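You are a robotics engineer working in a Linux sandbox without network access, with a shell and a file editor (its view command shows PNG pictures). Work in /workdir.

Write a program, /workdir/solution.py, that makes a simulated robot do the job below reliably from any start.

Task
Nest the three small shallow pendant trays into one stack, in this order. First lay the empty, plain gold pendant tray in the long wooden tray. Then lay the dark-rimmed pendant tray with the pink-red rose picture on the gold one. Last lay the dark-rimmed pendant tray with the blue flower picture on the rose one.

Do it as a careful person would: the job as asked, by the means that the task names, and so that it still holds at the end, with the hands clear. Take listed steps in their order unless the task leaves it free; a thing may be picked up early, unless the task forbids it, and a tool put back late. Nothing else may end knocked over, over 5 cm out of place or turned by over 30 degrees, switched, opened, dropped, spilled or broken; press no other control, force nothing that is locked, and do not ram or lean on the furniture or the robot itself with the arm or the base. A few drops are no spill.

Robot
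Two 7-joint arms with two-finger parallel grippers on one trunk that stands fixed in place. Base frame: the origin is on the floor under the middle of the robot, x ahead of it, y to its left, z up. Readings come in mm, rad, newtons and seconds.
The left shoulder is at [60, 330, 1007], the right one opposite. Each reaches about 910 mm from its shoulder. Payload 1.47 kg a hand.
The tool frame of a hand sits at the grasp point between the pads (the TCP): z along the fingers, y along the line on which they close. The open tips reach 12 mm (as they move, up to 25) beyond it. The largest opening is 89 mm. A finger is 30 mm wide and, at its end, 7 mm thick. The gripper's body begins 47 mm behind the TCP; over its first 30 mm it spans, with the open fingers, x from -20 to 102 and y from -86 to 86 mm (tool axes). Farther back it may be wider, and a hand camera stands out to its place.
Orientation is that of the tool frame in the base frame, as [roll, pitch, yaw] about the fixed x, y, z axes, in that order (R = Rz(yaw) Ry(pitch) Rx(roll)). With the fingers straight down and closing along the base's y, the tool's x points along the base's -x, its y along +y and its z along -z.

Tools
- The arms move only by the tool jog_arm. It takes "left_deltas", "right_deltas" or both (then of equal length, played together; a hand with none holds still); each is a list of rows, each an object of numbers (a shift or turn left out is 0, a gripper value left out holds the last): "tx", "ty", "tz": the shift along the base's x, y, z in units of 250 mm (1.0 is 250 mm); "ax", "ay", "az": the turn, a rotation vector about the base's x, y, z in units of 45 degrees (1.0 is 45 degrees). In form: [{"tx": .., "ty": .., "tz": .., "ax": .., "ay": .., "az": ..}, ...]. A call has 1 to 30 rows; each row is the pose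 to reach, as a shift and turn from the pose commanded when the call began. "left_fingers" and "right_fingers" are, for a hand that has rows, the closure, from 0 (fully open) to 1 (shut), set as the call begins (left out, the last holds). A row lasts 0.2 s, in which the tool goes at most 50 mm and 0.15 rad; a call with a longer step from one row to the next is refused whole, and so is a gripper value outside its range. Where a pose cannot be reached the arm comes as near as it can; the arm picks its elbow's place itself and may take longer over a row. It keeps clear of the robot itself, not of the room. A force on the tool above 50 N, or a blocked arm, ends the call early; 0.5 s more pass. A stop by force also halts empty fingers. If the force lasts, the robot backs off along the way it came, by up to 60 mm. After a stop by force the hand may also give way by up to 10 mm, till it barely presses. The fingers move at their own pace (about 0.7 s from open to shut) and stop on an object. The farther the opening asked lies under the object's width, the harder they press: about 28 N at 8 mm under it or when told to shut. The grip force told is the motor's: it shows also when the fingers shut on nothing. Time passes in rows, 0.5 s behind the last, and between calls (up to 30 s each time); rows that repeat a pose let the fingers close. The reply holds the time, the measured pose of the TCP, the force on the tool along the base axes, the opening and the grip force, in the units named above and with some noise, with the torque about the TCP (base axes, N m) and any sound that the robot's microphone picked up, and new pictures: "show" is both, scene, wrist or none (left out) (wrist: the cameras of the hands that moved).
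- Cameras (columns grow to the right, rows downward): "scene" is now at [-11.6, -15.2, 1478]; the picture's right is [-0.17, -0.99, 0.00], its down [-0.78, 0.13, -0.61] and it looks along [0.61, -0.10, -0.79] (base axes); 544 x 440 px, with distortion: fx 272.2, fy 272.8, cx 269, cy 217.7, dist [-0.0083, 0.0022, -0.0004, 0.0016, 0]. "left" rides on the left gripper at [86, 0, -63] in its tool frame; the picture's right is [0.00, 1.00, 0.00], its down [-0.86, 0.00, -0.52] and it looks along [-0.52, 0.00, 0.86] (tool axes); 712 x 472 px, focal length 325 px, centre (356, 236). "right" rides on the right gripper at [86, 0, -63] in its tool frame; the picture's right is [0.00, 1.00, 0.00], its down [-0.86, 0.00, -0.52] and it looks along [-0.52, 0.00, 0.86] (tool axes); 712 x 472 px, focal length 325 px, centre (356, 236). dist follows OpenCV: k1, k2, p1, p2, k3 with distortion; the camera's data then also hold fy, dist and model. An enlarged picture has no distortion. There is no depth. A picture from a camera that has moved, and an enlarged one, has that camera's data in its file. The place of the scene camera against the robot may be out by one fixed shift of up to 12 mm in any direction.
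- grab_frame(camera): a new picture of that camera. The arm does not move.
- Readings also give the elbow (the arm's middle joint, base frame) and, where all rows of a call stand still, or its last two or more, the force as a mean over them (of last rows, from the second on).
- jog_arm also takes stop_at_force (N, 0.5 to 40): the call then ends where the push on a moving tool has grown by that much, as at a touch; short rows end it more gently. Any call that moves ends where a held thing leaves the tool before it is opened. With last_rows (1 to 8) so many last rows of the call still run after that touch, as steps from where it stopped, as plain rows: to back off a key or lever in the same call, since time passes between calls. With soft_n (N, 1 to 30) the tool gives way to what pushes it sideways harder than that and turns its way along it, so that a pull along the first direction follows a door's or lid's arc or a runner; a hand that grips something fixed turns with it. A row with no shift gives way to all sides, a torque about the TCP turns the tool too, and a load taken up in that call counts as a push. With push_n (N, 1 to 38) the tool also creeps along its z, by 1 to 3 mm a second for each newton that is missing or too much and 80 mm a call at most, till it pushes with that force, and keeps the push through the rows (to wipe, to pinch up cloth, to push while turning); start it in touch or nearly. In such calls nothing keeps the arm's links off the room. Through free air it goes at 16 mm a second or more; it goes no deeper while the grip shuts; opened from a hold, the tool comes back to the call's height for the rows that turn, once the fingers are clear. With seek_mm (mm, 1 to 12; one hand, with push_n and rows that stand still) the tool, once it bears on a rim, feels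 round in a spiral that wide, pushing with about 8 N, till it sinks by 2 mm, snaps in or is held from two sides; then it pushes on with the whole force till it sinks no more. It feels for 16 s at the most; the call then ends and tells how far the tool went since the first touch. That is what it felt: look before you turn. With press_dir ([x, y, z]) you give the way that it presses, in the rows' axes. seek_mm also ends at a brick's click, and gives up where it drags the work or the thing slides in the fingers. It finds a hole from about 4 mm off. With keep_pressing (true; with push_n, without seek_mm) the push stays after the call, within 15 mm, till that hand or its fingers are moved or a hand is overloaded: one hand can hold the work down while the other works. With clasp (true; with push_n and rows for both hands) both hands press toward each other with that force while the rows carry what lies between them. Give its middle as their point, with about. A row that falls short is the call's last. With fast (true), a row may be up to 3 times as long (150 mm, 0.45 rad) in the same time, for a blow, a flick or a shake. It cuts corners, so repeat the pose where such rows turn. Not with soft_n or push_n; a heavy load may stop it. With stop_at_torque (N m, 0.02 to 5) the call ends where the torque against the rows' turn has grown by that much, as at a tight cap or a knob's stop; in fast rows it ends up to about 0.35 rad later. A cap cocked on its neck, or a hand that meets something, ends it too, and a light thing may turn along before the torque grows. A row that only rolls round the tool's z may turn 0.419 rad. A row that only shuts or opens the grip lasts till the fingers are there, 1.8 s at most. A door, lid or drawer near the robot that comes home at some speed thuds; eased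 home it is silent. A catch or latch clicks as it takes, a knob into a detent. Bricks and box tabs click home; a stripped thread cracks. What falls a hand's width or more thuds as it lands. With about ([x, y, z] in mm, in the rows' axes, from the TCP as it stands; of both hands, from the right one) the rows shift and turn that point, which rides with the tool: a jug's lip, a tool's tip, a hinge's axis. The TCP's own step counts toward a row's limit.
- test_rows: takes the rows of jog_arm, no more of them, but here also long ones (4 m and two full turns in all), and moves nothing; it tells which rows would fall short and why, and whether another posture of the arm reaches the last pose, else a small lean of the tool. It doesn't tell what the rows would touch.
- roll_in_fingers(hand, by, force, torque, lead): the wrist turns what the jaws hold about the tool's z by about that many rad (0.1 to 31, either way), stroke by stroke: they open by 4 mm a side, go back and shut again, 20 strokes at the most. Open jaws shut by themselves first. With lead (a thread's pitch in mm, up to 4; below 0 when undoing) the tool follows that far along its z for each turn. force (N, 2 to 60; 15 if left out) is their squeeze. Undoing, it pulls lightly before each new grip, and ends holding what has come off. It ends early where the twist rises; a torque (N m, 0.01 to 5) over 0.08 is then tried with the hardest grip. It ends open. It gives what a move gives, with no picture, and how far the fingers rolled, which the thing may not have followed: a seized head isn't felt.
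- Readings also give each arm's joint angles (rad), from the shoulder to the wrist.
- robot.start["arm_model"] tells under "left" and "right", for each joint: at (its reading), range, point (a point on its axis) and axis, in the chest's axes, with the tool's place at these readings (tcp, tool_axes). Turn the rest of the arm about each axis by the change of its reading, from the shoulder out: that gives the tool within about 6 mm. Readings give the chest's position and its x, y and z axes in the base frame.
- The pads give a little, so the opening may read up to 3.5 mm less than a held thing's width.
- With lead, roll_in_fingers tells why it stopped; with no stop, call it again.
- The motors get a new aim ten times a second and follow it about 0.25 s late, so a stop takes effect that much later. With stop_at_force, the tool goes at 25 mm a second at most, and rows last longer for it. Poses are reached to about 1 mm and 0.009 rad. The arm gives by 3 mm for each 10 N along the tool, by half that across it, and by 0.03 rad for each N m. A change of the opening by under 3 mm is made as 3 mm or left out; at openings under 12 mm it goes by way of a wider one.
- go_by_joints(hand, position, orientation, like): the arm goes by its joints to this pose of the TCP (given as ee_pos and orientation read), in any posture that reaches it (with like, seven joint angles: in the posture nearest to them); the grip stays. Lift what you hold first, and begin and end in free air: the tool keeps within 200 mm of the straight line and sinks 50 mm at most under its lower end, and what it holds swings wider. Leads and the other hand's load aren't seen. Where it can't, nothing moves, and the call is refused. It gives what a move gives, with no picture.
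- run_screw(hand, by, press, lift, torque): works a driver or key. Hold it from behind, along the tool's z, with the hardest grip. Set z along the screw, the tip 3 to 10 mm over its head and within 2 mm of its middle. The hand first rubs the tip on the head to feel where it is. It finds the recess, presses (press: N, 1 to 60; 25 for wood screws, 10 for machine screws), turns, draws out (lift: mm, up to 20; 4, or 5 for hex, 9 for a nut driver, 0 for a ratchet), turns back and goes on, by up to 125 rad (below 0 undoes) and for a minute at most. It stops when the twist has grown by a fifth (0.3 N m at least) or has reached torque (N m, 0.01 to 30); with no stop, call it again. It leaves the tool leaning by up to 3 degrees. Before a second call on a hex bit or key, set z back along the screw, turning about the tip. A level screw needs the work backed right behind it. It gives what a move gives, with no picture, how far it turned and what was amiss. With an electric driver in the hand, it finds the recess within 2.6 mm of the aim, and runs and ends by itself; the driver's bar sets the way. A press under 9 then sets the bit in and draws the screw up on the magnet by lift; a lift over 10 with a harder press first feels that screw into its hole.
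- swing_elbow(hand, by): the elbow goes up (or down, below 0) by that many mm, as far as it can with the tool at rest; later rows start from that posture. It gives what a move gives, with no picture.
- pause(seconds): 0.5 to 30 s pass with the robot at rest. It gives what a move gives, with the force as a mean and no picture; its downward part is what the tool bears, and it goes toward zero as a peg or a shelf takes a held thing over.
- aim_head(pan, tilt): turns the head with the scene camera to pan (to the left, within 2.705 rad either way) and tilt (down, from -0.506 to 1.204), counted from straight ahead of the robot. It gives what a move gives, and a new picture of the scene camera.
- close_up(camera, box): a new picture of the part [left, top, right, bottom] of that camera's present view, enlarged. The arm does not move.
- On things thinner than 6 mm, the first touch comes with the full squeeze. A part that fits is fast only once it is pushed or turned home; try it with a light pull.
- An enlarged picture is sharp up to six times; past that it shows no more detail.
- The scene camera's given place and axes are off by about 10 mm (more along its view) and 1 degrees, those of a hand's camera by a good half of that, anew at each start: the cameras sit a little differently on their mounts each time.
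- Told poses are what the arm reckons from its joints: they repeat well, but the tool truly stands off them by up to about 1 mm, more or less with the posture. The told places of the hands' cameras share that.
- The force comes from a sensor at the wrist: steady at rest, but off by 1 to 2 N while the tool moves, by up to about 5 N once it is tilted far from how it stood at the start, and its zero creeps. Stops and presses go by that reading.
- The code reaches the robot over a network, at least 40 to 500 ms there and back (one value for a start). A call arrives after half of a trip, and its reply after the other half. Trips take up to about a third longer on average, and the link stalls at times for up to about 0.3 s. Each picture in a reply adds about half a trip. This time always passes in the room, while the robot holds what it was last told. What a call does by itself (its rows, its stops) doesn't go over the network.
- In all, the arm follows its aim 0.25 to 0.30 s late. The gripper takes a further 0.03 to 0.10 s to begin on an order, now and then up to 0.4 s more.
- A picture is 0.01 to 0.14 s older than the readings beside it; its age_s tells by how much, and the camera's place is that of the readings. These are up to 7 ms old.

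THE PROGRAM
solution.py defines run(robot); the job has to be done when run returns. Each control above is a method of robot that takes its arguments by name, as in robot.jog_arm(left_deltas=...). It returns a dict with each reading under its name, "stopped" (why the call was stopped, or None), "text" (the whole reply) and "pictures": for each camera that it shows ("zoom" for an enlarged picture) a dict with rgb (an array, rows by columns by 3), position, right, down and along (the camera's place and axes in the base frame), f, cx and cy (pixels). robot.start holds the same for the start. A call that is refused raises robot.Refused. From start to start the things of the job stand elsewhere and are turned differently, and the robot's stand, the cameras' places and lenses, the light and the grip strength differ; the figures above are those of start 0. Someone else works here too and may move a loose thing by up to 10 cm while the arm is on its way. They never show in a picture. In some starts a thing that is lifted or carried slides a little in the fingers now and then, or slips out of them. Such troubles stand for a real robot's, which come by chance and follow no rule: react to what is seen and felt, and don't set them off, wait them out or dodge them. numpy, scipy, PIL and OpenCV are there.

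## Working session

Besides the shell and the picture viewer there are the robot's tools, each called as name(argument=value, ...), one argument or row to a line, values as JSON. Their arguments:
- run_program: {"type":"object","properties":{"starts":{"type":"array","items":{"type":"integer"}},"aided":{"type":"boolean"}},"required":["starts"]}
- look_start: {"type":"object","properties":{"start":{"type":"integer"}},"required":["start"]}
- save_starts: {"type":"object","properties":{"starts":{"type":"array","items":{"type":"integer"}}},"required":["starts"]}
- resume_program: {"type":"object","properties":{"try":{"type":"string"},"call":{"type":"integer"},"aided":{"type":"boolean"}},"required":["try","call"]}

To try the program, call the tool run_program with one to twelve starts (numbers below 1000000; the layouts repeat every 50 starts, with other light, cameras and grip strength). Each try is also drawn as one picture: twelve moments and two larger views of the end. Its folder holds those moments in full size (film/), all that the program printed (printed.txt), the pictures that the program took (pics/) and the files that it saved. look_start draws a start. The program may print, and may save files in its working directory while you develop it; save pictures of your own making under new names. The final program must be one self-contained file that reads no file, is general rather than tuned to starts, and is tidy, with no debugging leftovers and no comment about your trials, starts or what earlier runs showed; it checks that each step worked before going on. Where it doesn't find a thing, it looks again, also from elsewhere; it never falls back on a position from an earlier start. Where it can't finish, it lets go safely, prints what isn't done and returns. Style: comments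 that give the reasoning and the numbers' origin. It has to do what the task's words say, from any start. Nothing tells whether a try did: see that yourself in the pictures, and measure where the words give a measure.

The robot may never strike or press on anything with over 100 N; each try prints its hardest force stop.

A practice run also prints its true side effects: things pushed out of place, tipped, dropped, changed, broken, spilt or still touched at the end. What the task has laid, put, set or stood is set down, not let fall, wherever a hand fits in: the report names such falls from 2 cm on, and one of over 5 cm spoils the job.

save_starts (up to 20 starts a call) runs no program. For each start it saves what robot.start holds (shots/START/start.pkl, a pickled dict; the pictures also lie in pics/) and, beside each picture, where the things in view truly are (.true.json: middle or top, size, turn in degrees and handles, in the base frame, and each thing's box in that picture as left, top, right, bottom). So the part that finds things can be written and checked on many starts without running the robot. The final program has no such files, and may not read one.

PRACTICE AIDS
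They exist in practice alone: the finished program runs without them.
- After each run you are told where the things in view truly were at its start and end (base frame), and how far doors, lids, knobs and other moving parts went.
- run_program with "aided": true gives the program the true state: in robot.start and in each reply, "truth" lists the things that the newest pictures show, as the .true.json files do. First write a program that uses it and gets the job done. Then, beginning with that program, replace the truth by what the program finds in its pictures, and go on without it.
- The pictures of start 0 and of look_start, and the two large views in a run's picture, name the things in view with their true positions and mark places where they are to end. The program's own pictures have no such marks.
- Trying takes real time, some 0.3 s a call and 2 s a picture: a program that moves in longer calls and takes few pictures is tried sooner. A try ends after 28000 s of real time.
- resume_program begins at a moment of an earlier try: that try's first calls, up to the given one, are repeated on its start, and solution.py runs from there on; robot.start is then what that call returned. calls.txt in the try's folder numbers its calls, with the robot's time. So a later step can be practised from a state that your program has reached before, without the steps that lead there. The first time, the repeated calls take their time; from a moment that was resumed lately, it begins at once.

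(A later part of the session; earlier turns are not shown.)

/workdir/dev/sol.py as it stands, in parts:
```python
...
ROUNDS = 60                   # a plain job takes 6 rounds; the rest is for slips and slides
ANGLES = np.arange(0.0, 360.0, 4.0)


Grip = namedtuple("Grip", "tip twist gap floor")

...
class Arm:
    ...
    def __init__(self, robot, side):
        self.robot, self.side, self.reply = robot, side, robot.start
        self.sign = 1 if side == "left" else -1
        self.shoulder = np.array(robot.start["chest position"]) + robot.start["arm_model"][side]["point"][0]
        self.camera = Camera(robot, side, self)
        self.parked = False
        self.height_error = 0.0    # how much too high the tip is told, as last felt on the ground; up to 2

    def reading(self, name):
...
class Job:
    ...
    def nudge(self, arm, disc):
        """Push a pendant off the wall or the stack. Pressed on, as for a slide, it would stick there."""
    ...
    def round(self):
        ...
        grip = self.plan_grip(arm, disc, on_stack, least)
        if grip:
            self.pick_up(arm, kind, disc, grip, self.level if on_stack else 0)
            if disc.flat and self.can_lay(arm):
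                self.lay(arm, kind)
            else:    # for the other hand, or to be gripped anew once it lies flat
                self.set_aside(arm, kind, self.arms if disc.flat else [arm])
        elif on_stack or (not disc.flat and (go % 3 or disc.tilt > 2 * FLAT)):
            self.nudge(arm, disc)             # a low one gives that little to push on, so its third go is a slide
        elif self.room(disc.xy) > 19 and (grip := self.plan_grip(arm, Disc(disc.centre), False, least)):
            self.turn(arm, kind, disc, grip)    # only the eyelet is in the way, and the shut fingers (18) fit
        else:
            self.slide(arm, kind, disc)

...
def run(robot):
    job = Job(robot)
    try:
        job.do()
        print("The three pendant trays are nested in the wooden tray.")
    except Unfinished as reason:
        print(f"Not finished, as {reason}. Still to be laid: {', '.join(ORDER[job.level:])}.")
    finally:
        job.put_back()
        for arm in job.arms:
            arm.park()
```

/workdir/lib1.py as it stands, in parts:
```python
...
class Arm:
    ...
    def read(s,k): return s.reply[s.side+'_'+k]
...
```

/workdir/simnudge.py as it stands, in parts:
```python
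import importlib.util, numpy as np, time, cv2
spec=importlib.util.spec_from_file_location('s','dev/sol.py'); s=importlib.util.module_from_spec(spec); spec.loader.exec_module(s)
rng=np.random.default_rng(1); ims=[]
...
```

run_program(
  starts=[200,201,202,203,204,205,206,207,208,209,210,153],
  aided=true,
)

```text
start 200: the program ran to its end; ended at 242 s after 148 calls; force stops 0; side effects: none; picture: runs/030_start200/film.png
truly, at the start (base frame, mm): empty pendant tray middle [608.0, -322.0, 761.0], turned 146.0 degrees; work tray top [633.0, 7.0, 764.0], turned 138.0 degrees; rose pendant middle [774.0, 250.0, 761.0], turned -66.0 degrees; bluebell pendant middle [711.0, -235.0, 761.0], turned -145.0 degrees; wooden work tray middle [633.0, 7.0, 767.0], turned 138.0 degrees
truly, at the end (base frame, mm): empty pendant tray middle [633.0, 3.0, 765.0], turned -158.0 degrees; work tray top [633.0, 7.0, 764.0], turned 138.0 degrees; rose pendant middle [631.0, 11.0, 768.0], turned 27.0 degrees; bluebell pendant middle [637.0, 6.0, 771.0], turned -123.0 degrees; kraft price tag middle [802.0, 710.0, 760.0], turned -90.0 degrees
truly, parts that move: punch lever turns from -18 (shut) to 8 (open) degrees: -18 at the start, -18 to -18 on the way, -18 at the end; punch drawer slides from 0 (shut) to 135 (open) mm: 0 at the start, 0 to 0 on the way, 0 at the end; punch ram slides from -18 (shut) to 8 (open) mm: -17.6 at the start, -17.6 to -17.6 on the way, -17.6 at the end
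Looking again: the gold pendant is not in the fingers
The three pendant trays are nested in the wooden tray.

start 201: the program ran to its end; ended at 355 s after 206 calls; force stops 0; side effects: none; picture: runs/030_start201/film.png
truly, at the start (base frame, mm): empty pendant tray middle [717.0, -260.0, 761.0], turned -11.0 degrees; work tray top [709.0, 223.0, 764.0], turned 1.0 degrees; rose pendant middle [600.0, 420.0, 761.0], turned -161.0 degrees; bluebell pendant middle [629.0, -319.0, 761.0], turned -154.0 degrees; wooden work tray middle [709.0, 223.0, 767.0], turned 1.0 degrees; heat tool switch middle [830.0, -555.0, 814.0], slid to 0.0 (shut 0.0, open 10.0); craft heat tool middle [830.0, -531.0, 786.0], turned -90.0 degrees
truly, at the end (base frame, mm): empty pendant tray middle [706.0, 227.0, 765.0], turned 48.0 degrees; work tray top [709.0, 223.0, 764.0], turned 1.0 degrees; rose pendant middle [705.0, 225.0, 768.0], turned 89.0 degrees; bluebell pendant middle [713.0, 224.0, 771.0], turned -106.0 degrees; kraft price tag middle [752.0, 710.0, 760.0], turned -90.0 degrees; kraft price tag middle [755.0, 795.0, 760.0], turned -90.0 degrees; heat tool switch middle [830.0, -555.0, 814.0], slid to 0.0 (shut 0.0, open 10.0); plywood round middle [810.0, 590.0, 761.0], turned -50.0 degrees
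truly, parts that move: heat tool switch slides from 0 (shut) to 10 (open) mm: 0 at the start, 0 to 0 on the way, 0 at the end; punch lever turns from -18 (shut) to 8 (open) degrees: -18 at the start, -18 to -18 on the way, -18 at the end; punch drawer slides from 0 (shut) to 135 (open) mm: 0 at the start, 0 to 0 on the way, 0 at the end; punch ram slides from -18 (shut) to 8 (open) mm: -17.6 at the start, -17.6 to -17.6 on the way, -17.6 at the end
Looking again: the rose pendant is not in the fingers
Looking again: the blue flower pendant is not in the fingers
The three pendant trays are nested in the wooden tray.

start 202: the program ran to its end; ended at 219 s after 150 calls; force stops 0; side effects: none; picture: runs/030_start202/film.png
truly, at the start (base frame, mm): empty pendant tray middle [562.0, -82.0, 761.0], turned 167.0 degrees; work tray top [703.0, 70.0, 764.0], turned -100.0 degrees; rose pendant middle [766.0, 389.0, 761.0], turned 40.0 degrees; bluebell pendant middle [729.0, -193.0, 761.0], turned -53.0 degrees; wooden work tray middle [703.0, 70.0, 767.0], turned -100.0 degrees
truly, at the end (base frame, mm): empty pendant tray middle [704.0, 65.0, 765.0], turned -174.0 degrees; work tray top [703.0, 70.0, 764.0], turned -100.0 degrees; rose pendant middle [703.0, 73.0, 768.0], turned 9.0 degrees; bluebell pendant middle [704.0, 73.0, 771.0], turned -15.0 degrees; kraft price tag middle [802.0, 760.0, 760.0], turned -90.0 degrees
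truly, parts that move: punch drawer slides from 0 (shut) to 135 (open) mm: 0 at the start, 0 to 0 on the way, 0 at the end; punch lever turns from -18 (shut) to 8 (open) degrees: -18 at the start, -18 to -18 on the way, -18 at the end; punch ram slides from -18 (shut) to 8 (open) mm: -17.6 at the start, -17.6 to -17.6 on the way, -17.6 at the end
The three pendant trays are nested in the wooden tray.

start 203: the program ran to its end; ended at 206 s after 169 calls; force stops 0; side effects: none; picture: runs/030_start203/film.png
truly, at the start (base frame, mm): empty pendant tray middle [740.0, -309.0, 761.0], turned -172.0 degrees; work tray top [680.0, -72.0, 764.0], turned -84.0 degrees; rose pendant middle [716.0, 113.0, 761.0], turned 93.0 degrees; bluebell pendant middle [538.0, -422.0, 761.0], turned -72.0 degrees; wooden work tray middle [680.0, -72.0, 767.0], turned -84.0 degrees
truly, at the end (base frame, mm): empty pendant tray middle [684.0, -77.0, 765.0], turned -152.0 degrees; work tray top [680.0, -72.0, 764.0], turned -84.0 degrees; rose pendant middle [680.0, -68.0, 768.0], turned 24.0 degrees; bluebell pendant middle [683.0, -68.0, 771.0], turned -17.0 degrees; kraft price tag middle [802.0, 710.0, 760.0], turned -90.0 degrees
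truly, parts that move: heat tool switch slides from 0 (shut) to 10 (open) mm: 0 at the start, 0 to 0 on the way, 0 at the end; punch lever turns from -18 (shut) to 8 (open) degrees: -18 at the start, -18 to -18 on the way, -18 at the end; punch drawer slides from 0 (shut) to 135 (open) mm: 0 at the start, 0 to 0 on the way, 0 at the end; punch ram slides from -18 (shut) to 8 (open) mm: -17.6 at the start, -17.6 to -17.6 on the way, -17.6 at the end
Looking again: the blue flower pendant is not in the fingers
The three pendant trays are nested in the wooden tray.

start 204: the program ran to its end; ended at 407 s after 239 calls; force stops 0; side effects: none; picture: runs/030_start204/film.png
truly, at the start (base frame, mm): empty pendant tray middle [599.0, -156.0, 761.0], turned 95.0 degrees; work tray top [669.0, 77.0, 764.0], turned -83.0 degrees; bluebell pendant middle [524.0, -68.0, 761.0], turned 63.0 degrees; wooden work tray middle [669.0, 77.0, 767.0], turned -83.0 degrees; navy backing disc middle [812.0, -41.0, 761.0], turned -90.0 degrees; flat glue brush middle [808.0, -235.0, 764.0], turned 73.0 degrees; ochre-inked charm middle [811.0, 97.0, 764.0], turned -52.0 degrees; ink-stained scrap paper middle [853.0, 15.0, 760.0], its own corners [[780.0, 98.0, 760.0], [779.0, -68.0, 763.0], [925.0, -69.0, 760.0], [926.0, 97.0, 763.0]], 100% lying open; lid middle [925.0, -205.0, 830.0], turned -90.0 degrees
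truly, at the end (base frame, mm): empty pendant tray middle [669.0, 72.0, 765.0], turned 174.0 degrees; work tray top [667.0, 77.0, 764.0], turned -83.0 degrees; rose pendant middle [666.0, 79.0, 768.0], turned 29.0 degrees; bluebell pendant middle [669.0, 74.0, 771.0], turned 171.0 degrees; kraft price tag middle [752.0, 760.0, 760.0], turned -90.0 degrees; kraft price tag middle [755.0, 845.0, 760.0], turned -90.0 degrees; plywood round middle [810.0, 640.0, 761.0], turned -50.0 degrees; purple patterned card middle [795.0, 545.0, 760.0], turned -87.0 degrees
truly, parts that move: heat tool switch slides from 0 (shut) to 10 (open) mm: 0 at the start, 0 to 0 on the way, 0 at the end; punch drawer slides from 0 (shut) to 135 (open) mm: 0 at the start, 0 to 0 on the way, 0 at the end; punch lever turns from -18 (shut) to 8 (open) degrees: -18 at the start, -18 to -18 on the way, -18 at the end; punch ram slides from -18 (shut) to 8 (open) mm: -17.6 at the start, -17.6 to -17.6 on the way, -17.6 at the end
Looking again: the gold pendant is not in the fingers
Looking again: the blue flower pendant is not in the fingers
Looking again: the blue flower pendant is not in the fingers
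The three pendant trays are nested in the wooden tray.

start 205: the program ran to its end; ended at 302 s after 219 calls; force stops 0; side effects: none; picture: runs/030_start205/film.png
truly, at the start (base frame, mm): empty pendant tray middle [778.0, -70.0, 761.0], turned -110.0 degrees; work tray top [619.0, 67.0, 764.0], turned -91.0 degrees; rose pendant middle [736.0, 218.0, 761.0], turned 30.0 degrees; bluebell pendant middle [539.0, -286.0, 761.0], turned -18.0 degrees; wooden work tray middle [619.0, 67.0, 767.0], turned -91.0 degrees; flat glue brush middle [858.0, -285.0, 764.0], turned 73.0 degrees; navy backing disc middle [862.0, -91.0, 761.0], turned -90.0 degrees; felt-faced presser middle [930.0, -335.0, 792.0], turned -90.0 degrees; lid middle [975.0, -255.0, 830.0], turned -90.0 degrees; decoupage glue jar middle [975.0, -255.0, 796.0], turned -90.0 degrees; ink-stained scrap paper middle [903.0, -35.0, 760.0], its own corners [[830.0, 48.0, 760.0], [829.0, -118.0, 763.0], [975.0, -119.0, 760.0], [976.0, 47.0, 763.0]], 100% lying open; ochre-inked charm middle [861.0, 47.0, 764.0], turned -52.0 degrees; heat tool switch middle [880.0, -555.0, 814.0], slid to 0.0 (shut 0.0, open 10.0); craft heat tool middle [880.0, -531.0, 786.0], turned -90.0 degrees
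truly, at the end (base frame, mm): empty pendant tray middle [615.0, 60.0, 765.0], turned 173.0 degrees; work tray top [614.0, 62.0, 764.0], turned -92.0 degrees; rose pendant middle [614.0, 68.0, 768.0], turned 13.0 degrees; bluebell pendant middle [615.0, 69.0, 771.0], turned -2.0 degrees; kraft price tag middle [802.0, 710.0, 760.0], turned -90.0 degrees
truly, parts that move: heat tool switch slides from 0 (shut) to 10 (open) mm: 0 at the start, 0 to 0 on the way, 0 at the end; punch drawer slides from 0 (shut) to 135 (open) mm: 0 at the start, 0 to 0 on the way, 0 at the end; punch lever turns from -18 (shut) to 8 (open) degrees: -18 at the start, -18 to -18 on the way, -18 at the end; punch ram slides from -18 (shut) to 8 (open) mm: -17.6 at the start, -17.6 to -17.6 on the way, -17.6 at the end
Looking again: the gold pendant is not in the fingers
Looking again: the gold pendant is not in the fingers
Looking again: the blue flower pendant is not in the fingers
The three pendant trays are nested in the wooden tray.

start 206: the program ran to its end; ended at 236 s after 160 calls; force stops 0; side effects: none; picture: runs/030_start206/film.png
truly, at the start (base frame, mm): empty pendant tray middle [723.0, -216.0, 761.0], turned -17.0 degrees; work tray top [623.0, 142.0, 764.0], turned 88.0 degrees; rose pendant middle [682.0, 377.0, 761.0], turned -103.0 degrees; bluebell pendant middle [725.0, -21.0, 761.0], turned -39.0 degrees; wooden work tray middle [623.0, 142.0, 767.0], turned 88.0 degrees
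truly, at the end (base frame, mm): empty pendant tray middle [619.0, 92.0, 765.0], turned 10.0 degrees; work tray top [623.0, 142.0, 764.0], turned 88.0 degrees; rose pendant middle [621.0, 85.0, 768.0], turned -161.0 degrees; bluebell pendant middle [621.0, 93.0, 771.0], turned -1.0 degrees; kraft price tag middle [802.0, 760.0, 760.0], turned -90.0 degrees
truly, parts that move: heat tool switch slides from 0 (shut) to 10 (open) mm: 0 at the start, 0 to 0 on the way, 0 at the end; punch drawer slides from 0 (shut) to 135 (open) mm: 0 at the start, 0 to 0 on the way, 0 at the end; punch lever turns from -18 (shut) to 8 (open) degrees: -18 at the start, -18 to -18 on the way, -18 at the end; punch ram slides from -18 (shut) to 8 (open) mm: -17.6 at the start, -17.6 to -17.6 on the way, -17.6 at the end
The three pendant trays are nested in the wooden tray.

start 207: the program ran to its end; ended at 318 s after 190 calls; force stops 0; side effects: none; picture: runs/030_start207/film.png
truly, at the start (base frame, mm): empty pendant tray middle [630.0, -391.0, 761.0], turned -142.0 degrees; work tray top [633.0, 131.0, 764.0], turned -62.0 degrees; rose pendant middle [685.0, 405.0, 761.0], turned -25.0 degrees; bluebell pendant middle [677.0, -313.0, 761.0], turned 3.0 degrees; wooden work tray middle [633.0, 131.0, 767.0], turned -62.0 degrees
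truly, at the end (base frame, mm): empty pendant tray middle [634.0, 134.0, 765.0], turned 4.0 degrees; work tray top [633.0, 131.0, 764.0], turned -62.0 degrees; rose pendant middle [631.0, 134.0, 768.0], turned 33.0 degrees; bluebell pendant middle [631.0, 135.0, 771.0], turned 33.0 degrees; kraft price tag middle [802.0, 710.0, 760.0], turned -90.0 degrees
truly, parts that move: heat tool switch slides from 0 (shut) to 10 (open) mm: 0 at the start, 0 to 0 on the way, 0 at the end; punch lever turns from -18 (shut) to 8 (open) degrees: -18 at the start, -18 to -18 on the way, -18 at the end; punch drawer slides from 0 (shut) to 135 (open) mm: 0 at the start, 0 to 0 on the way, 0 at the end; punch ram slides from -18 (shut) to 8 (open) mm: -17.6 at the start, -17.6 to -17.6 on the way, -17.6 at the end
Looking again: the gold pendant is not in the fingers
The three pendant trays are nested in the wooden tray.

start 208: the program ran to its end; ended at 338 s after 227 calls; force stops 0; side effects: none; picture: runs/030_start208/film.png
truly, at the start (base frame, mm): empty pendant tray middle [652.0, -338.0, 761.0], turned -49.0 degrees; work tray top [600.0, -29.0, 764.0], turned -4.0 degrees; rose pendant middle [560.0, 308.0, 761.0], turned 109.0 degrees; bluebell pendant middle [569.0, -232.0, 761.0], turned 104.0 degrees; wooden work tray middle [600.0, -29.0, 767.0], turned -4.0 degrees; heat tool switch middle [830.0, -555.0, 814.0], slid to 0.0 (shut 0.0, open 10.0)
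truly, at the end (base frame, mm): empty pendant tray middle [596.0, -30.0, 765.0], turned 87.0 degrees; work tray top [598.0, -26.0, 764.0], turned -3.0 degrees; rose pendant middle [597.0, -32.0, 768.0], turned 121.0 degrees; bluebell pendant middle [604.0, -31.0, 771.0], turned -115.0 degrees; kraft price tag middle [752.0, 710.0, 760.0], turned -90.0 degrees; kraft price tag middle [755.0, 795.0, 760.0], turned -90.0 degrees; heat tool switch middle [830.0, -555.0, 814.0], slid to 0.0 (shut 0.0, open 10.0); plywood round middle [810.0, 590.0, 761.0], turned -50.0 degrees
truly, parts that move: heat tool switch slides from 0 (shut) to 10 (open) mm: 0 at the start, 0 to 0 on the way, 0 at the end; punch drawer slides from 0 (shut) to 135 (open) mm: 0 at the start, 0 to 0 on the way, 0 at the end; punch lever turns from -18 (shut) to 8 (open) degrees: -18 at the start, -18 to -18 on the way, -18 at the end; punch ram slides from -18 (shut) to 8 (open) mm: -17.6 at the start, -17.6 to -17.6 on the way, -17.6 at the end
Looking again: the gold pendant is not in the fingers
Looking again: the rose pendant is not in the fingers
Looking again: the rose pendant is not in the fingers
Looking again: the fingers did not come down beside the pendant
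The three pendant trays are nested in the wooden tray.

start 209: the program ran to its end; ended at 230 s after 178 calls; force stops 0; side effects: none; picture: runs/030_start209/film.png
truly, at the start (base frame, mm): empty pendant tray middle [685.0, -313.0, 761.0], turned 154.0 degrees; work tray top [576.0, 27.0, 764.0], turned 97.0 degrees; rose pendant middle [593.0, 379.0, 761.0], turned -6.0 degrees; bluebell pendant middle [615.0, -237.0, 761.0], turned -102.0 degrees; flat glue brush middle [808.0, -285.0, 764.0], turned 73.0 degrees; wooden work tray middle [576.0, 27.0, 767.0], turned 97.0 degrees; felt-faced presser middle [880.0, -335.0, 792.0], turned -90.0 degrees; navy backing disc middle [812.0, -91.0, 761.0], turned -90.0 degrees; lid middle [925.0, -255.0, 830.0], turned -90.0 degrees; decoupage glue jar middle [925.0, -255.0, 796.0], turned -90.0 degrees; heat tool switch middle [830.0, -555.0, 814.0], slid to 0.0 (shut 0.0, open 10.0); craft heat tool middle [830.0, -531.0, 786.0], turned -90.0 degrees; ink-stained scrap paper middle [853.0, -35.0, 760.0], its own corners [[780.0, 48.0, 760.0], [779.0, -118.0, 763.0], [925.0, -119.0, 760.0], [926.0, 47.0, 763.0]], 100% lying open; ochre-inked charm middle [811.0, 47.0, 764.0], turned -52.0 degrees
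truly, at the end (base frame, mm): empty pendant tray middle [577.0, 22.0, 765.0], turned -169.0 degrees; work tray top [576.0, 27.0, 764.0], turned 97.0 degrees; rose pendant middle [577.0, 30.0, 768.0], turned -13.0 degrees; bluebell pendant middle [576.0, 23.0, 771.0], turned -179.0 degrees; kraft price tag middle [752.0, 710.0, 760.0], turned -90.0 degrees; kraft price tag middle [755.0, 795.0, 760.0], turned -90.0 degrees; heat tool switch middle [830.0, -555.0, 814.0], slid to 0.0 (shut 0.0, open 10.0); plywood round middle [810.0, 590.0, 761.0], turned -50.0 degrees
truly, parts that move: heat tool switch slides from 0 (shut) to 10 (open) mm: 0 at the start, 0 to 0 on the way, 0 at the end; punch drawer slides from 0 (shut) to 135 (open) mm: 0 at the start, 0 to 0 on the way, 0 at the end; punch lever turns from -18 (shut) to 8 (open) degrees: -18 at the start, -18 to -18 on the way, -18 at the end; punch ram slides from -18 (shut) to 8 (open) mm: -17.6 at the start, -17.6 to -17.6 on the way, -17.6 at the end
Looking again: the rose pendant is not in the fingers
Looking again: the blue flower pendant is not in the fingers
The three pendant trays are nested in the wooden tray.

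start 210: the program ran to its end; ended at 290 s after 177 calls; force stops 0; side effects: none; picture: runs/030_start210/film.png
truly, at the start (base frame, mm): empty pendant tray middle [506.0, -107.0, 761.0], turned -71.0 degrees; work tray top [627.0, 158.0, 764.0], turned -73.0 degrees; rose pendant middle [611.0, 390.0, 761.0], turned -102.0 degrees; bluebell pendant middle [702.0, -241.0, 761.0], turned 109.0 degrees; wooden work tray middle [627.0, 158.0, 767.0], turned -73.0 degrees; navy backing disc middle [812.0, -41.0, 761.0], turned -90.0 degrees; flat glue brush middle [808.0, -235.0, 764.0], turned 73.0 degrees
truly, at the end (base frame, mm): empty pendant tray middle [625.0, 163.0, 765.0], turned 22.0 degrees; work tray top [627.0, 158.0, 764.0], turned -73.0 degrees; rose pendant middle [629.0, 155.0, 768.0], turned -155.0 degrees; bluebell pendant middle [627.0, 155.0, 771.0], turned 176.0 degrees; kraft price tag middle [752.0, 760.0, 760.0], turned -90.0 degrees; kraft price tag middle [755.0, 845.0, 760.0], turned -90.0 degrees; plywood round middle [810.0, 640.0, 761.0], turned -50.0 degrees; purple patterned card middle [795.0, 545.0, 760.0], turned -87.0 degrees
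truly, parts that move: punch lever turns from -18 (shut) to 8 (open) degrees: -18 at the start, -18 to -18 on the way, -18 at the end; punch drawer slides from 0 (shut) to 135 (open) mm: 0 at the start, 0 to 0 on the way, 0 at the end; punch ram slides from -18 (shut) to 8 (open) mm: -17.6 at the start, -17.6 to -17.6 on the way, -17.6 at the end; heat tool switch slides from 0 (shut) to 10 (open) mm: 0 at the start, 0 to 0 on the way, 0 at the end
The three pendant trays are nested in the wooden tray.

start 153: the program ran to its end; ended at 254 s after 201 calls; force stops 0; side effects: none; picture: runs/030_start153/film.png
truly, at the start (base frame, mm): empty pendant tray middle [740.0, -309.0, 761.0], turned -172.0 degrees; work tray top [680.0, -72.0, 764.0], turned -84.0 degrees; rose pendant middle [716.0, 113.0, 761.0], turned 93.0 degrees; bluebell pendant middle [538.0, -422.0, 761.0], turned -72.0 degrees; wooden work tray middle [680.0, -72.0, 767.0], turned -84.0 degrees
truly, at the end (base frame, mm): empty pendant tray middle [677.0, -78.0, 765.0], turned -171.0 degrees; work tray top [677.0, -72.0, 764.0], turned -83.0 degrees; rose pendant middle [675.0, -70.0, 768.0], turned 20.0 degrees; bluebell pendant middle [676.0, -71.0, 771.0], turned 8.0 degrees; kraft price tag middle [802.0, 710.0, 760.0], turned -90.0 degrees
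truly, parts that move: heat tool switch slides from 0 (shut) to 10 (open) mm: 0 at the start, 0 to 0 on the way, 0 at the end; punch lever turns from -18 (shut) to 8 (open) degrees: -18 at the start, -18 to -18 on the way, -18 at the end; punch drawer slides from 0 (shut) to 135 (open) mm: 0 at the start, 0 to 0 on the way, 0 at the end; punch ram slides from -18 (shut) to 8 (open) mm: -17.6 at the start, -17.6 to -17.6 on the way, -17.6 at the end
Looking again: the gold pendant is not in the fingers
Looking again: the rose pendant is not in the fingers
Looking again: the rose pendant is not in the fingers
The three pendant trays are nested in the wooden tray.
```

```bash
cd /workdir && python b2.py 030_start208 030_start205 030_start204 030_start153 | cut -c1-150; grep -h -A12 '>> slide' runs/030_*/debug.txt | grep -c touch_down; tail -qn1 runs/030_*/debug.txt | paste -sd' '
```

```text
===== 030_start208
 surve
 calib calib#36 r e 680,-418 t0 z763 e38 T600,-29,-4 pick_0 td-0.1 lay low599,-27 td7.0 !gold is not in fingers
#52 r e 601,-20 t0 z767 e177 T600,-29,-4 pick_0 td0.0 lay low600,-29 td-0.5
#71 r e 599,-28 t1 z767 e173 T599,-23,-2 laid=True
 calib#95 l r 565,309 t0 z763 e199 T599,-23,-2 pick_0 td0.4 lay !rose is not in fingers
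#113 l r 579,251 t0 z763 e195 T599,-23,-2 pick_0 td0.4 lay low602,-29 !rose is not in fingers
#132 l r 627,-33 t6 z772 e172 T599,-23,-2 pick_0 low585,-120 td-0.2
#152 r r 576,-116 t0 z763 e164 T598,-26,-3 pick_0 td6.2 !fingers did not come down be
#164 r r 576,-116 t0 z763 e164 T598,-26,-3 pick_0 td0.1 lay low603,-30 td-0.4
#186 r r 600,-29 t0 z770 e211 T598,-26,-3 laid=True
#194 r b 573,-230 t0 z763 e194 T598,-26,-3 pick_0 td0.2 lay low600,-30 td-0.7
#217 r b 600,-29 t0 z773 e335 T598,-26,-3 laid=True
===== 030_start205
 surve
 calib#22 r e 776,-72 t0 z763 e340 T619,67,-91 slide >708,-108 td-0.1
#36 r e 710,-108 t1 z763 e340 T619,67,-91 pick_0 td0.0 lay low619,66 !gold is not in fingers
#51 r e 670,-46 t2 z777 e322 T619,67,-91 pick_0 low625,-20 td-0.0
#69 r e 626,-25 t0 z767 e321 T619,67,-91 pick_0 td0.0 lay low621,66 !gold is not in fingers
#85 r e 617,-7 t1 z767 e313 T616,65,-92 pick_0 td0.1 lay low616,65 td0.2
 calib#121 l e 615,64 t1 z767 e263 T614,62,-92 laid=True
#129 l r 738,215 t0 z763 e120 T614,62,-92 pick_0 td0.6 lay low615,63 td-0.6
#152 l r 614,63 t0 z770 e104 T614,62,-92 laid=True
#164 r b 539,-292 t0 z763 e72 T614,62,-92 pick_0 td0.5 lay low617,61 !blue flower is not in finger
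#186 l b 609,63 t0 z773 e83 T614,62,-92 pick_2 lay low615,65 td-0.3
#208 l b 613,65 t0 z773 e88 T614,62,-92 oh2.2 laid=True
===== 030_start204
 surve
 calib#22 r e 603,-156 t0 z763 e185 T669,77,-83 pick_0 td-0.2 low580,-130 td-0.2
 calib#57 l e 580,-130 t1 z763 e189 T669,77,-83 pick_0 td0.3 lay low671,76 !gold is not in fingers
#72 l e 644,30 t0 z767 e259 T669,77,-83 slide >668,30 td-1.0
#86 l e 668,30 t0 z767 e260 T669,77,-83 pick_0 td0.4 lay low670,76 td0.0
#104 l e 671,76 t0 z767 e265 T669,77,-83 laid=True
#112 l r 676,490 t0 z763 e187 T669,77,-83 pick_0 td0.4 lay low670,75 td-0.5
#134 l r 670,75 t0 z770 e120 T669,77,-83 laid=True
#142 l b 529,-70 t0 z763 e153 T669,77,-83 pick_0 td0.4 lay !blue flower is not in finger
#158 l b 620,38 t1 z777 e220 T669,77,-83 pick_0 low575,40 td-0.1
#177 l b 576,37 t0 z763 e223 T667,77,-83 pick_0 td0.4 lay low668,76 td5.4 !blue flower is not in finger
#207 l b 664,74 t0 z773 e256 T667,77,-83 pick_2 lay low668,78 td0.3
#228 l b 670,77 t0 z773 e261 T667,77,-83 oh2.9 oh2.9 laid=True
===== 030_start153
 surve
 calib#22 r e 738,-305 t0 z763 e278 T680,-72,-84 pick_0 td-0.1 !gold is not in fingers
#39 r e 757,-254 t0 z763 e278 T680,-72,-84 pick_0 td0.1 lay low680,-72 td-0.3
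#58 r e 680,-72 t0 z767 e279 T680,-72,-84 laid=True
 calib#84 l r 720,113 t0 z763 e183 T680,-72,-84 pick_0 td0.5 low605,100 td-0.4
#105 r r 604,100 t0 z763 e179 T680,-72,-84 pick_0 td0.0 lay !rose is not in fingers
#121 r r 667,-76 t0 z770 e106 T680,-72,-84 pick_1 lay low679,-74 !rose is not in fingers
#139 r r 685,-39 t0 z767 e112 T680,-72,-84 pick_0 td0.1 lay low676,-71 td-0.3
#161 r r 677,-74 t0 z770 e110 T677,-72,-83 laid=True
#169 r b 534,-423 t0 z763 e18 T677,-72,-83 pick_0 td-0.1 lay low677,-74 td-0.2
#191 r b 677,-74 t0 z773 e98 T677,-72,-83 laid=True
4
cpu 14.8 cpu 11.0 cpu 14.1 cpu 11.4 cpu 12.3 cpu 17.2 cpu 16.4 cpu 13.0 cpu 13.0 cpu 15.4 cpu 12.1 cpu 12.9
```

View /workdir/runs/030_start208/film.png

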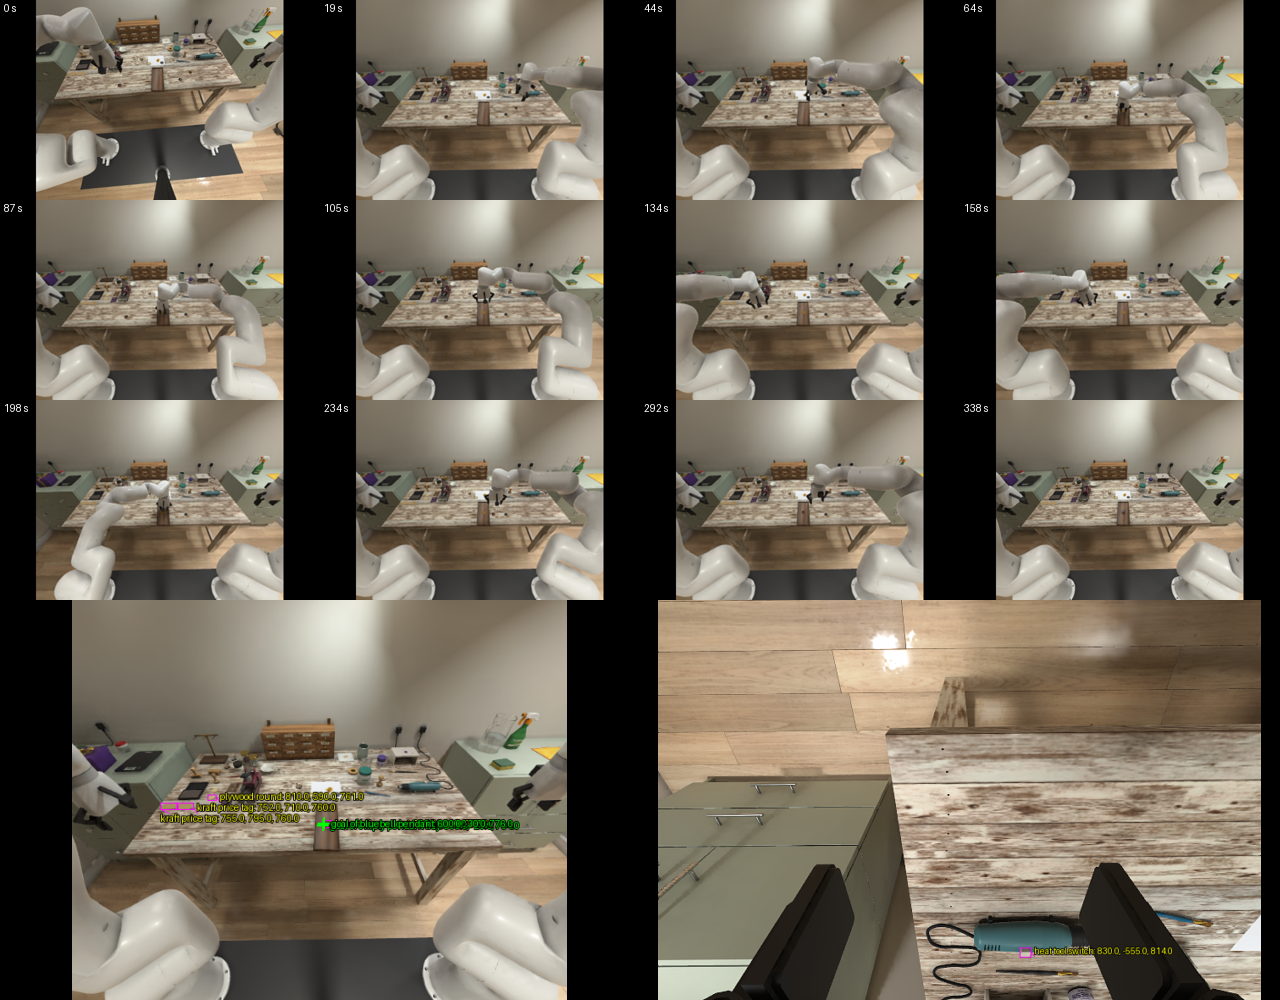

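```bash
cd /workdir && python - <<'E'
p='dev/sol.py'; s=open(p).read()
def rep(a,b):
    global s
    assert s.count(a)==1,(s.count(a),a)
    s=s.replace(a,b)
rep('''    except Unfinished as reason:
        print(f"Not finished, as {reason}. Still to be laid: {', '.join(ORDER[job.level:])}.")''',
'''    except (Unfinished, robot.Refused) as reason:
        print(f"Not finished: {reason}. Still to be laid: {', '.join(ORDER[job.level:])}.")''')
rep('''            self.nudge(arm, disc)             # a low one gives that little to push on, so its third go is a slide
''','''            self.nudge(arm, disc)    # one that barely leans gives little to push on, so its third go is a slide
''')
rep('''ANGLES = np.arange(0.0, 360.0, 4.0)


Grip =''','''ANGLES = np.arange(0.0, 360.0, 4.0)    # rays round a pendant, about 1 apart on its rim

Grip =''')
rep('''        self.height_error = 0.0    # how much too high the tip is told, as last felt on the ground; up to 2
''','''        self.height_error = 0.0    # how much too high the tip is told (2 at most), as last felt on the ground
''')
open(p,'w').write(s)
E
awk 'length>120{print FILENAME": "FNR}' dev/sol.py; python -m pyflakes dev/sol.py 2>&1 | head; grep -n -i 'truth\|debug\|open(\|pickle\|start [0-9]\|trial' dev/sol.py; grep -n '#' dev/sol.py | wc -l; cp dev/sol.py solution.py; wc -l solution.py
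```

```text
python3.13: No module named pyflakes
110
1143 solution.py
```

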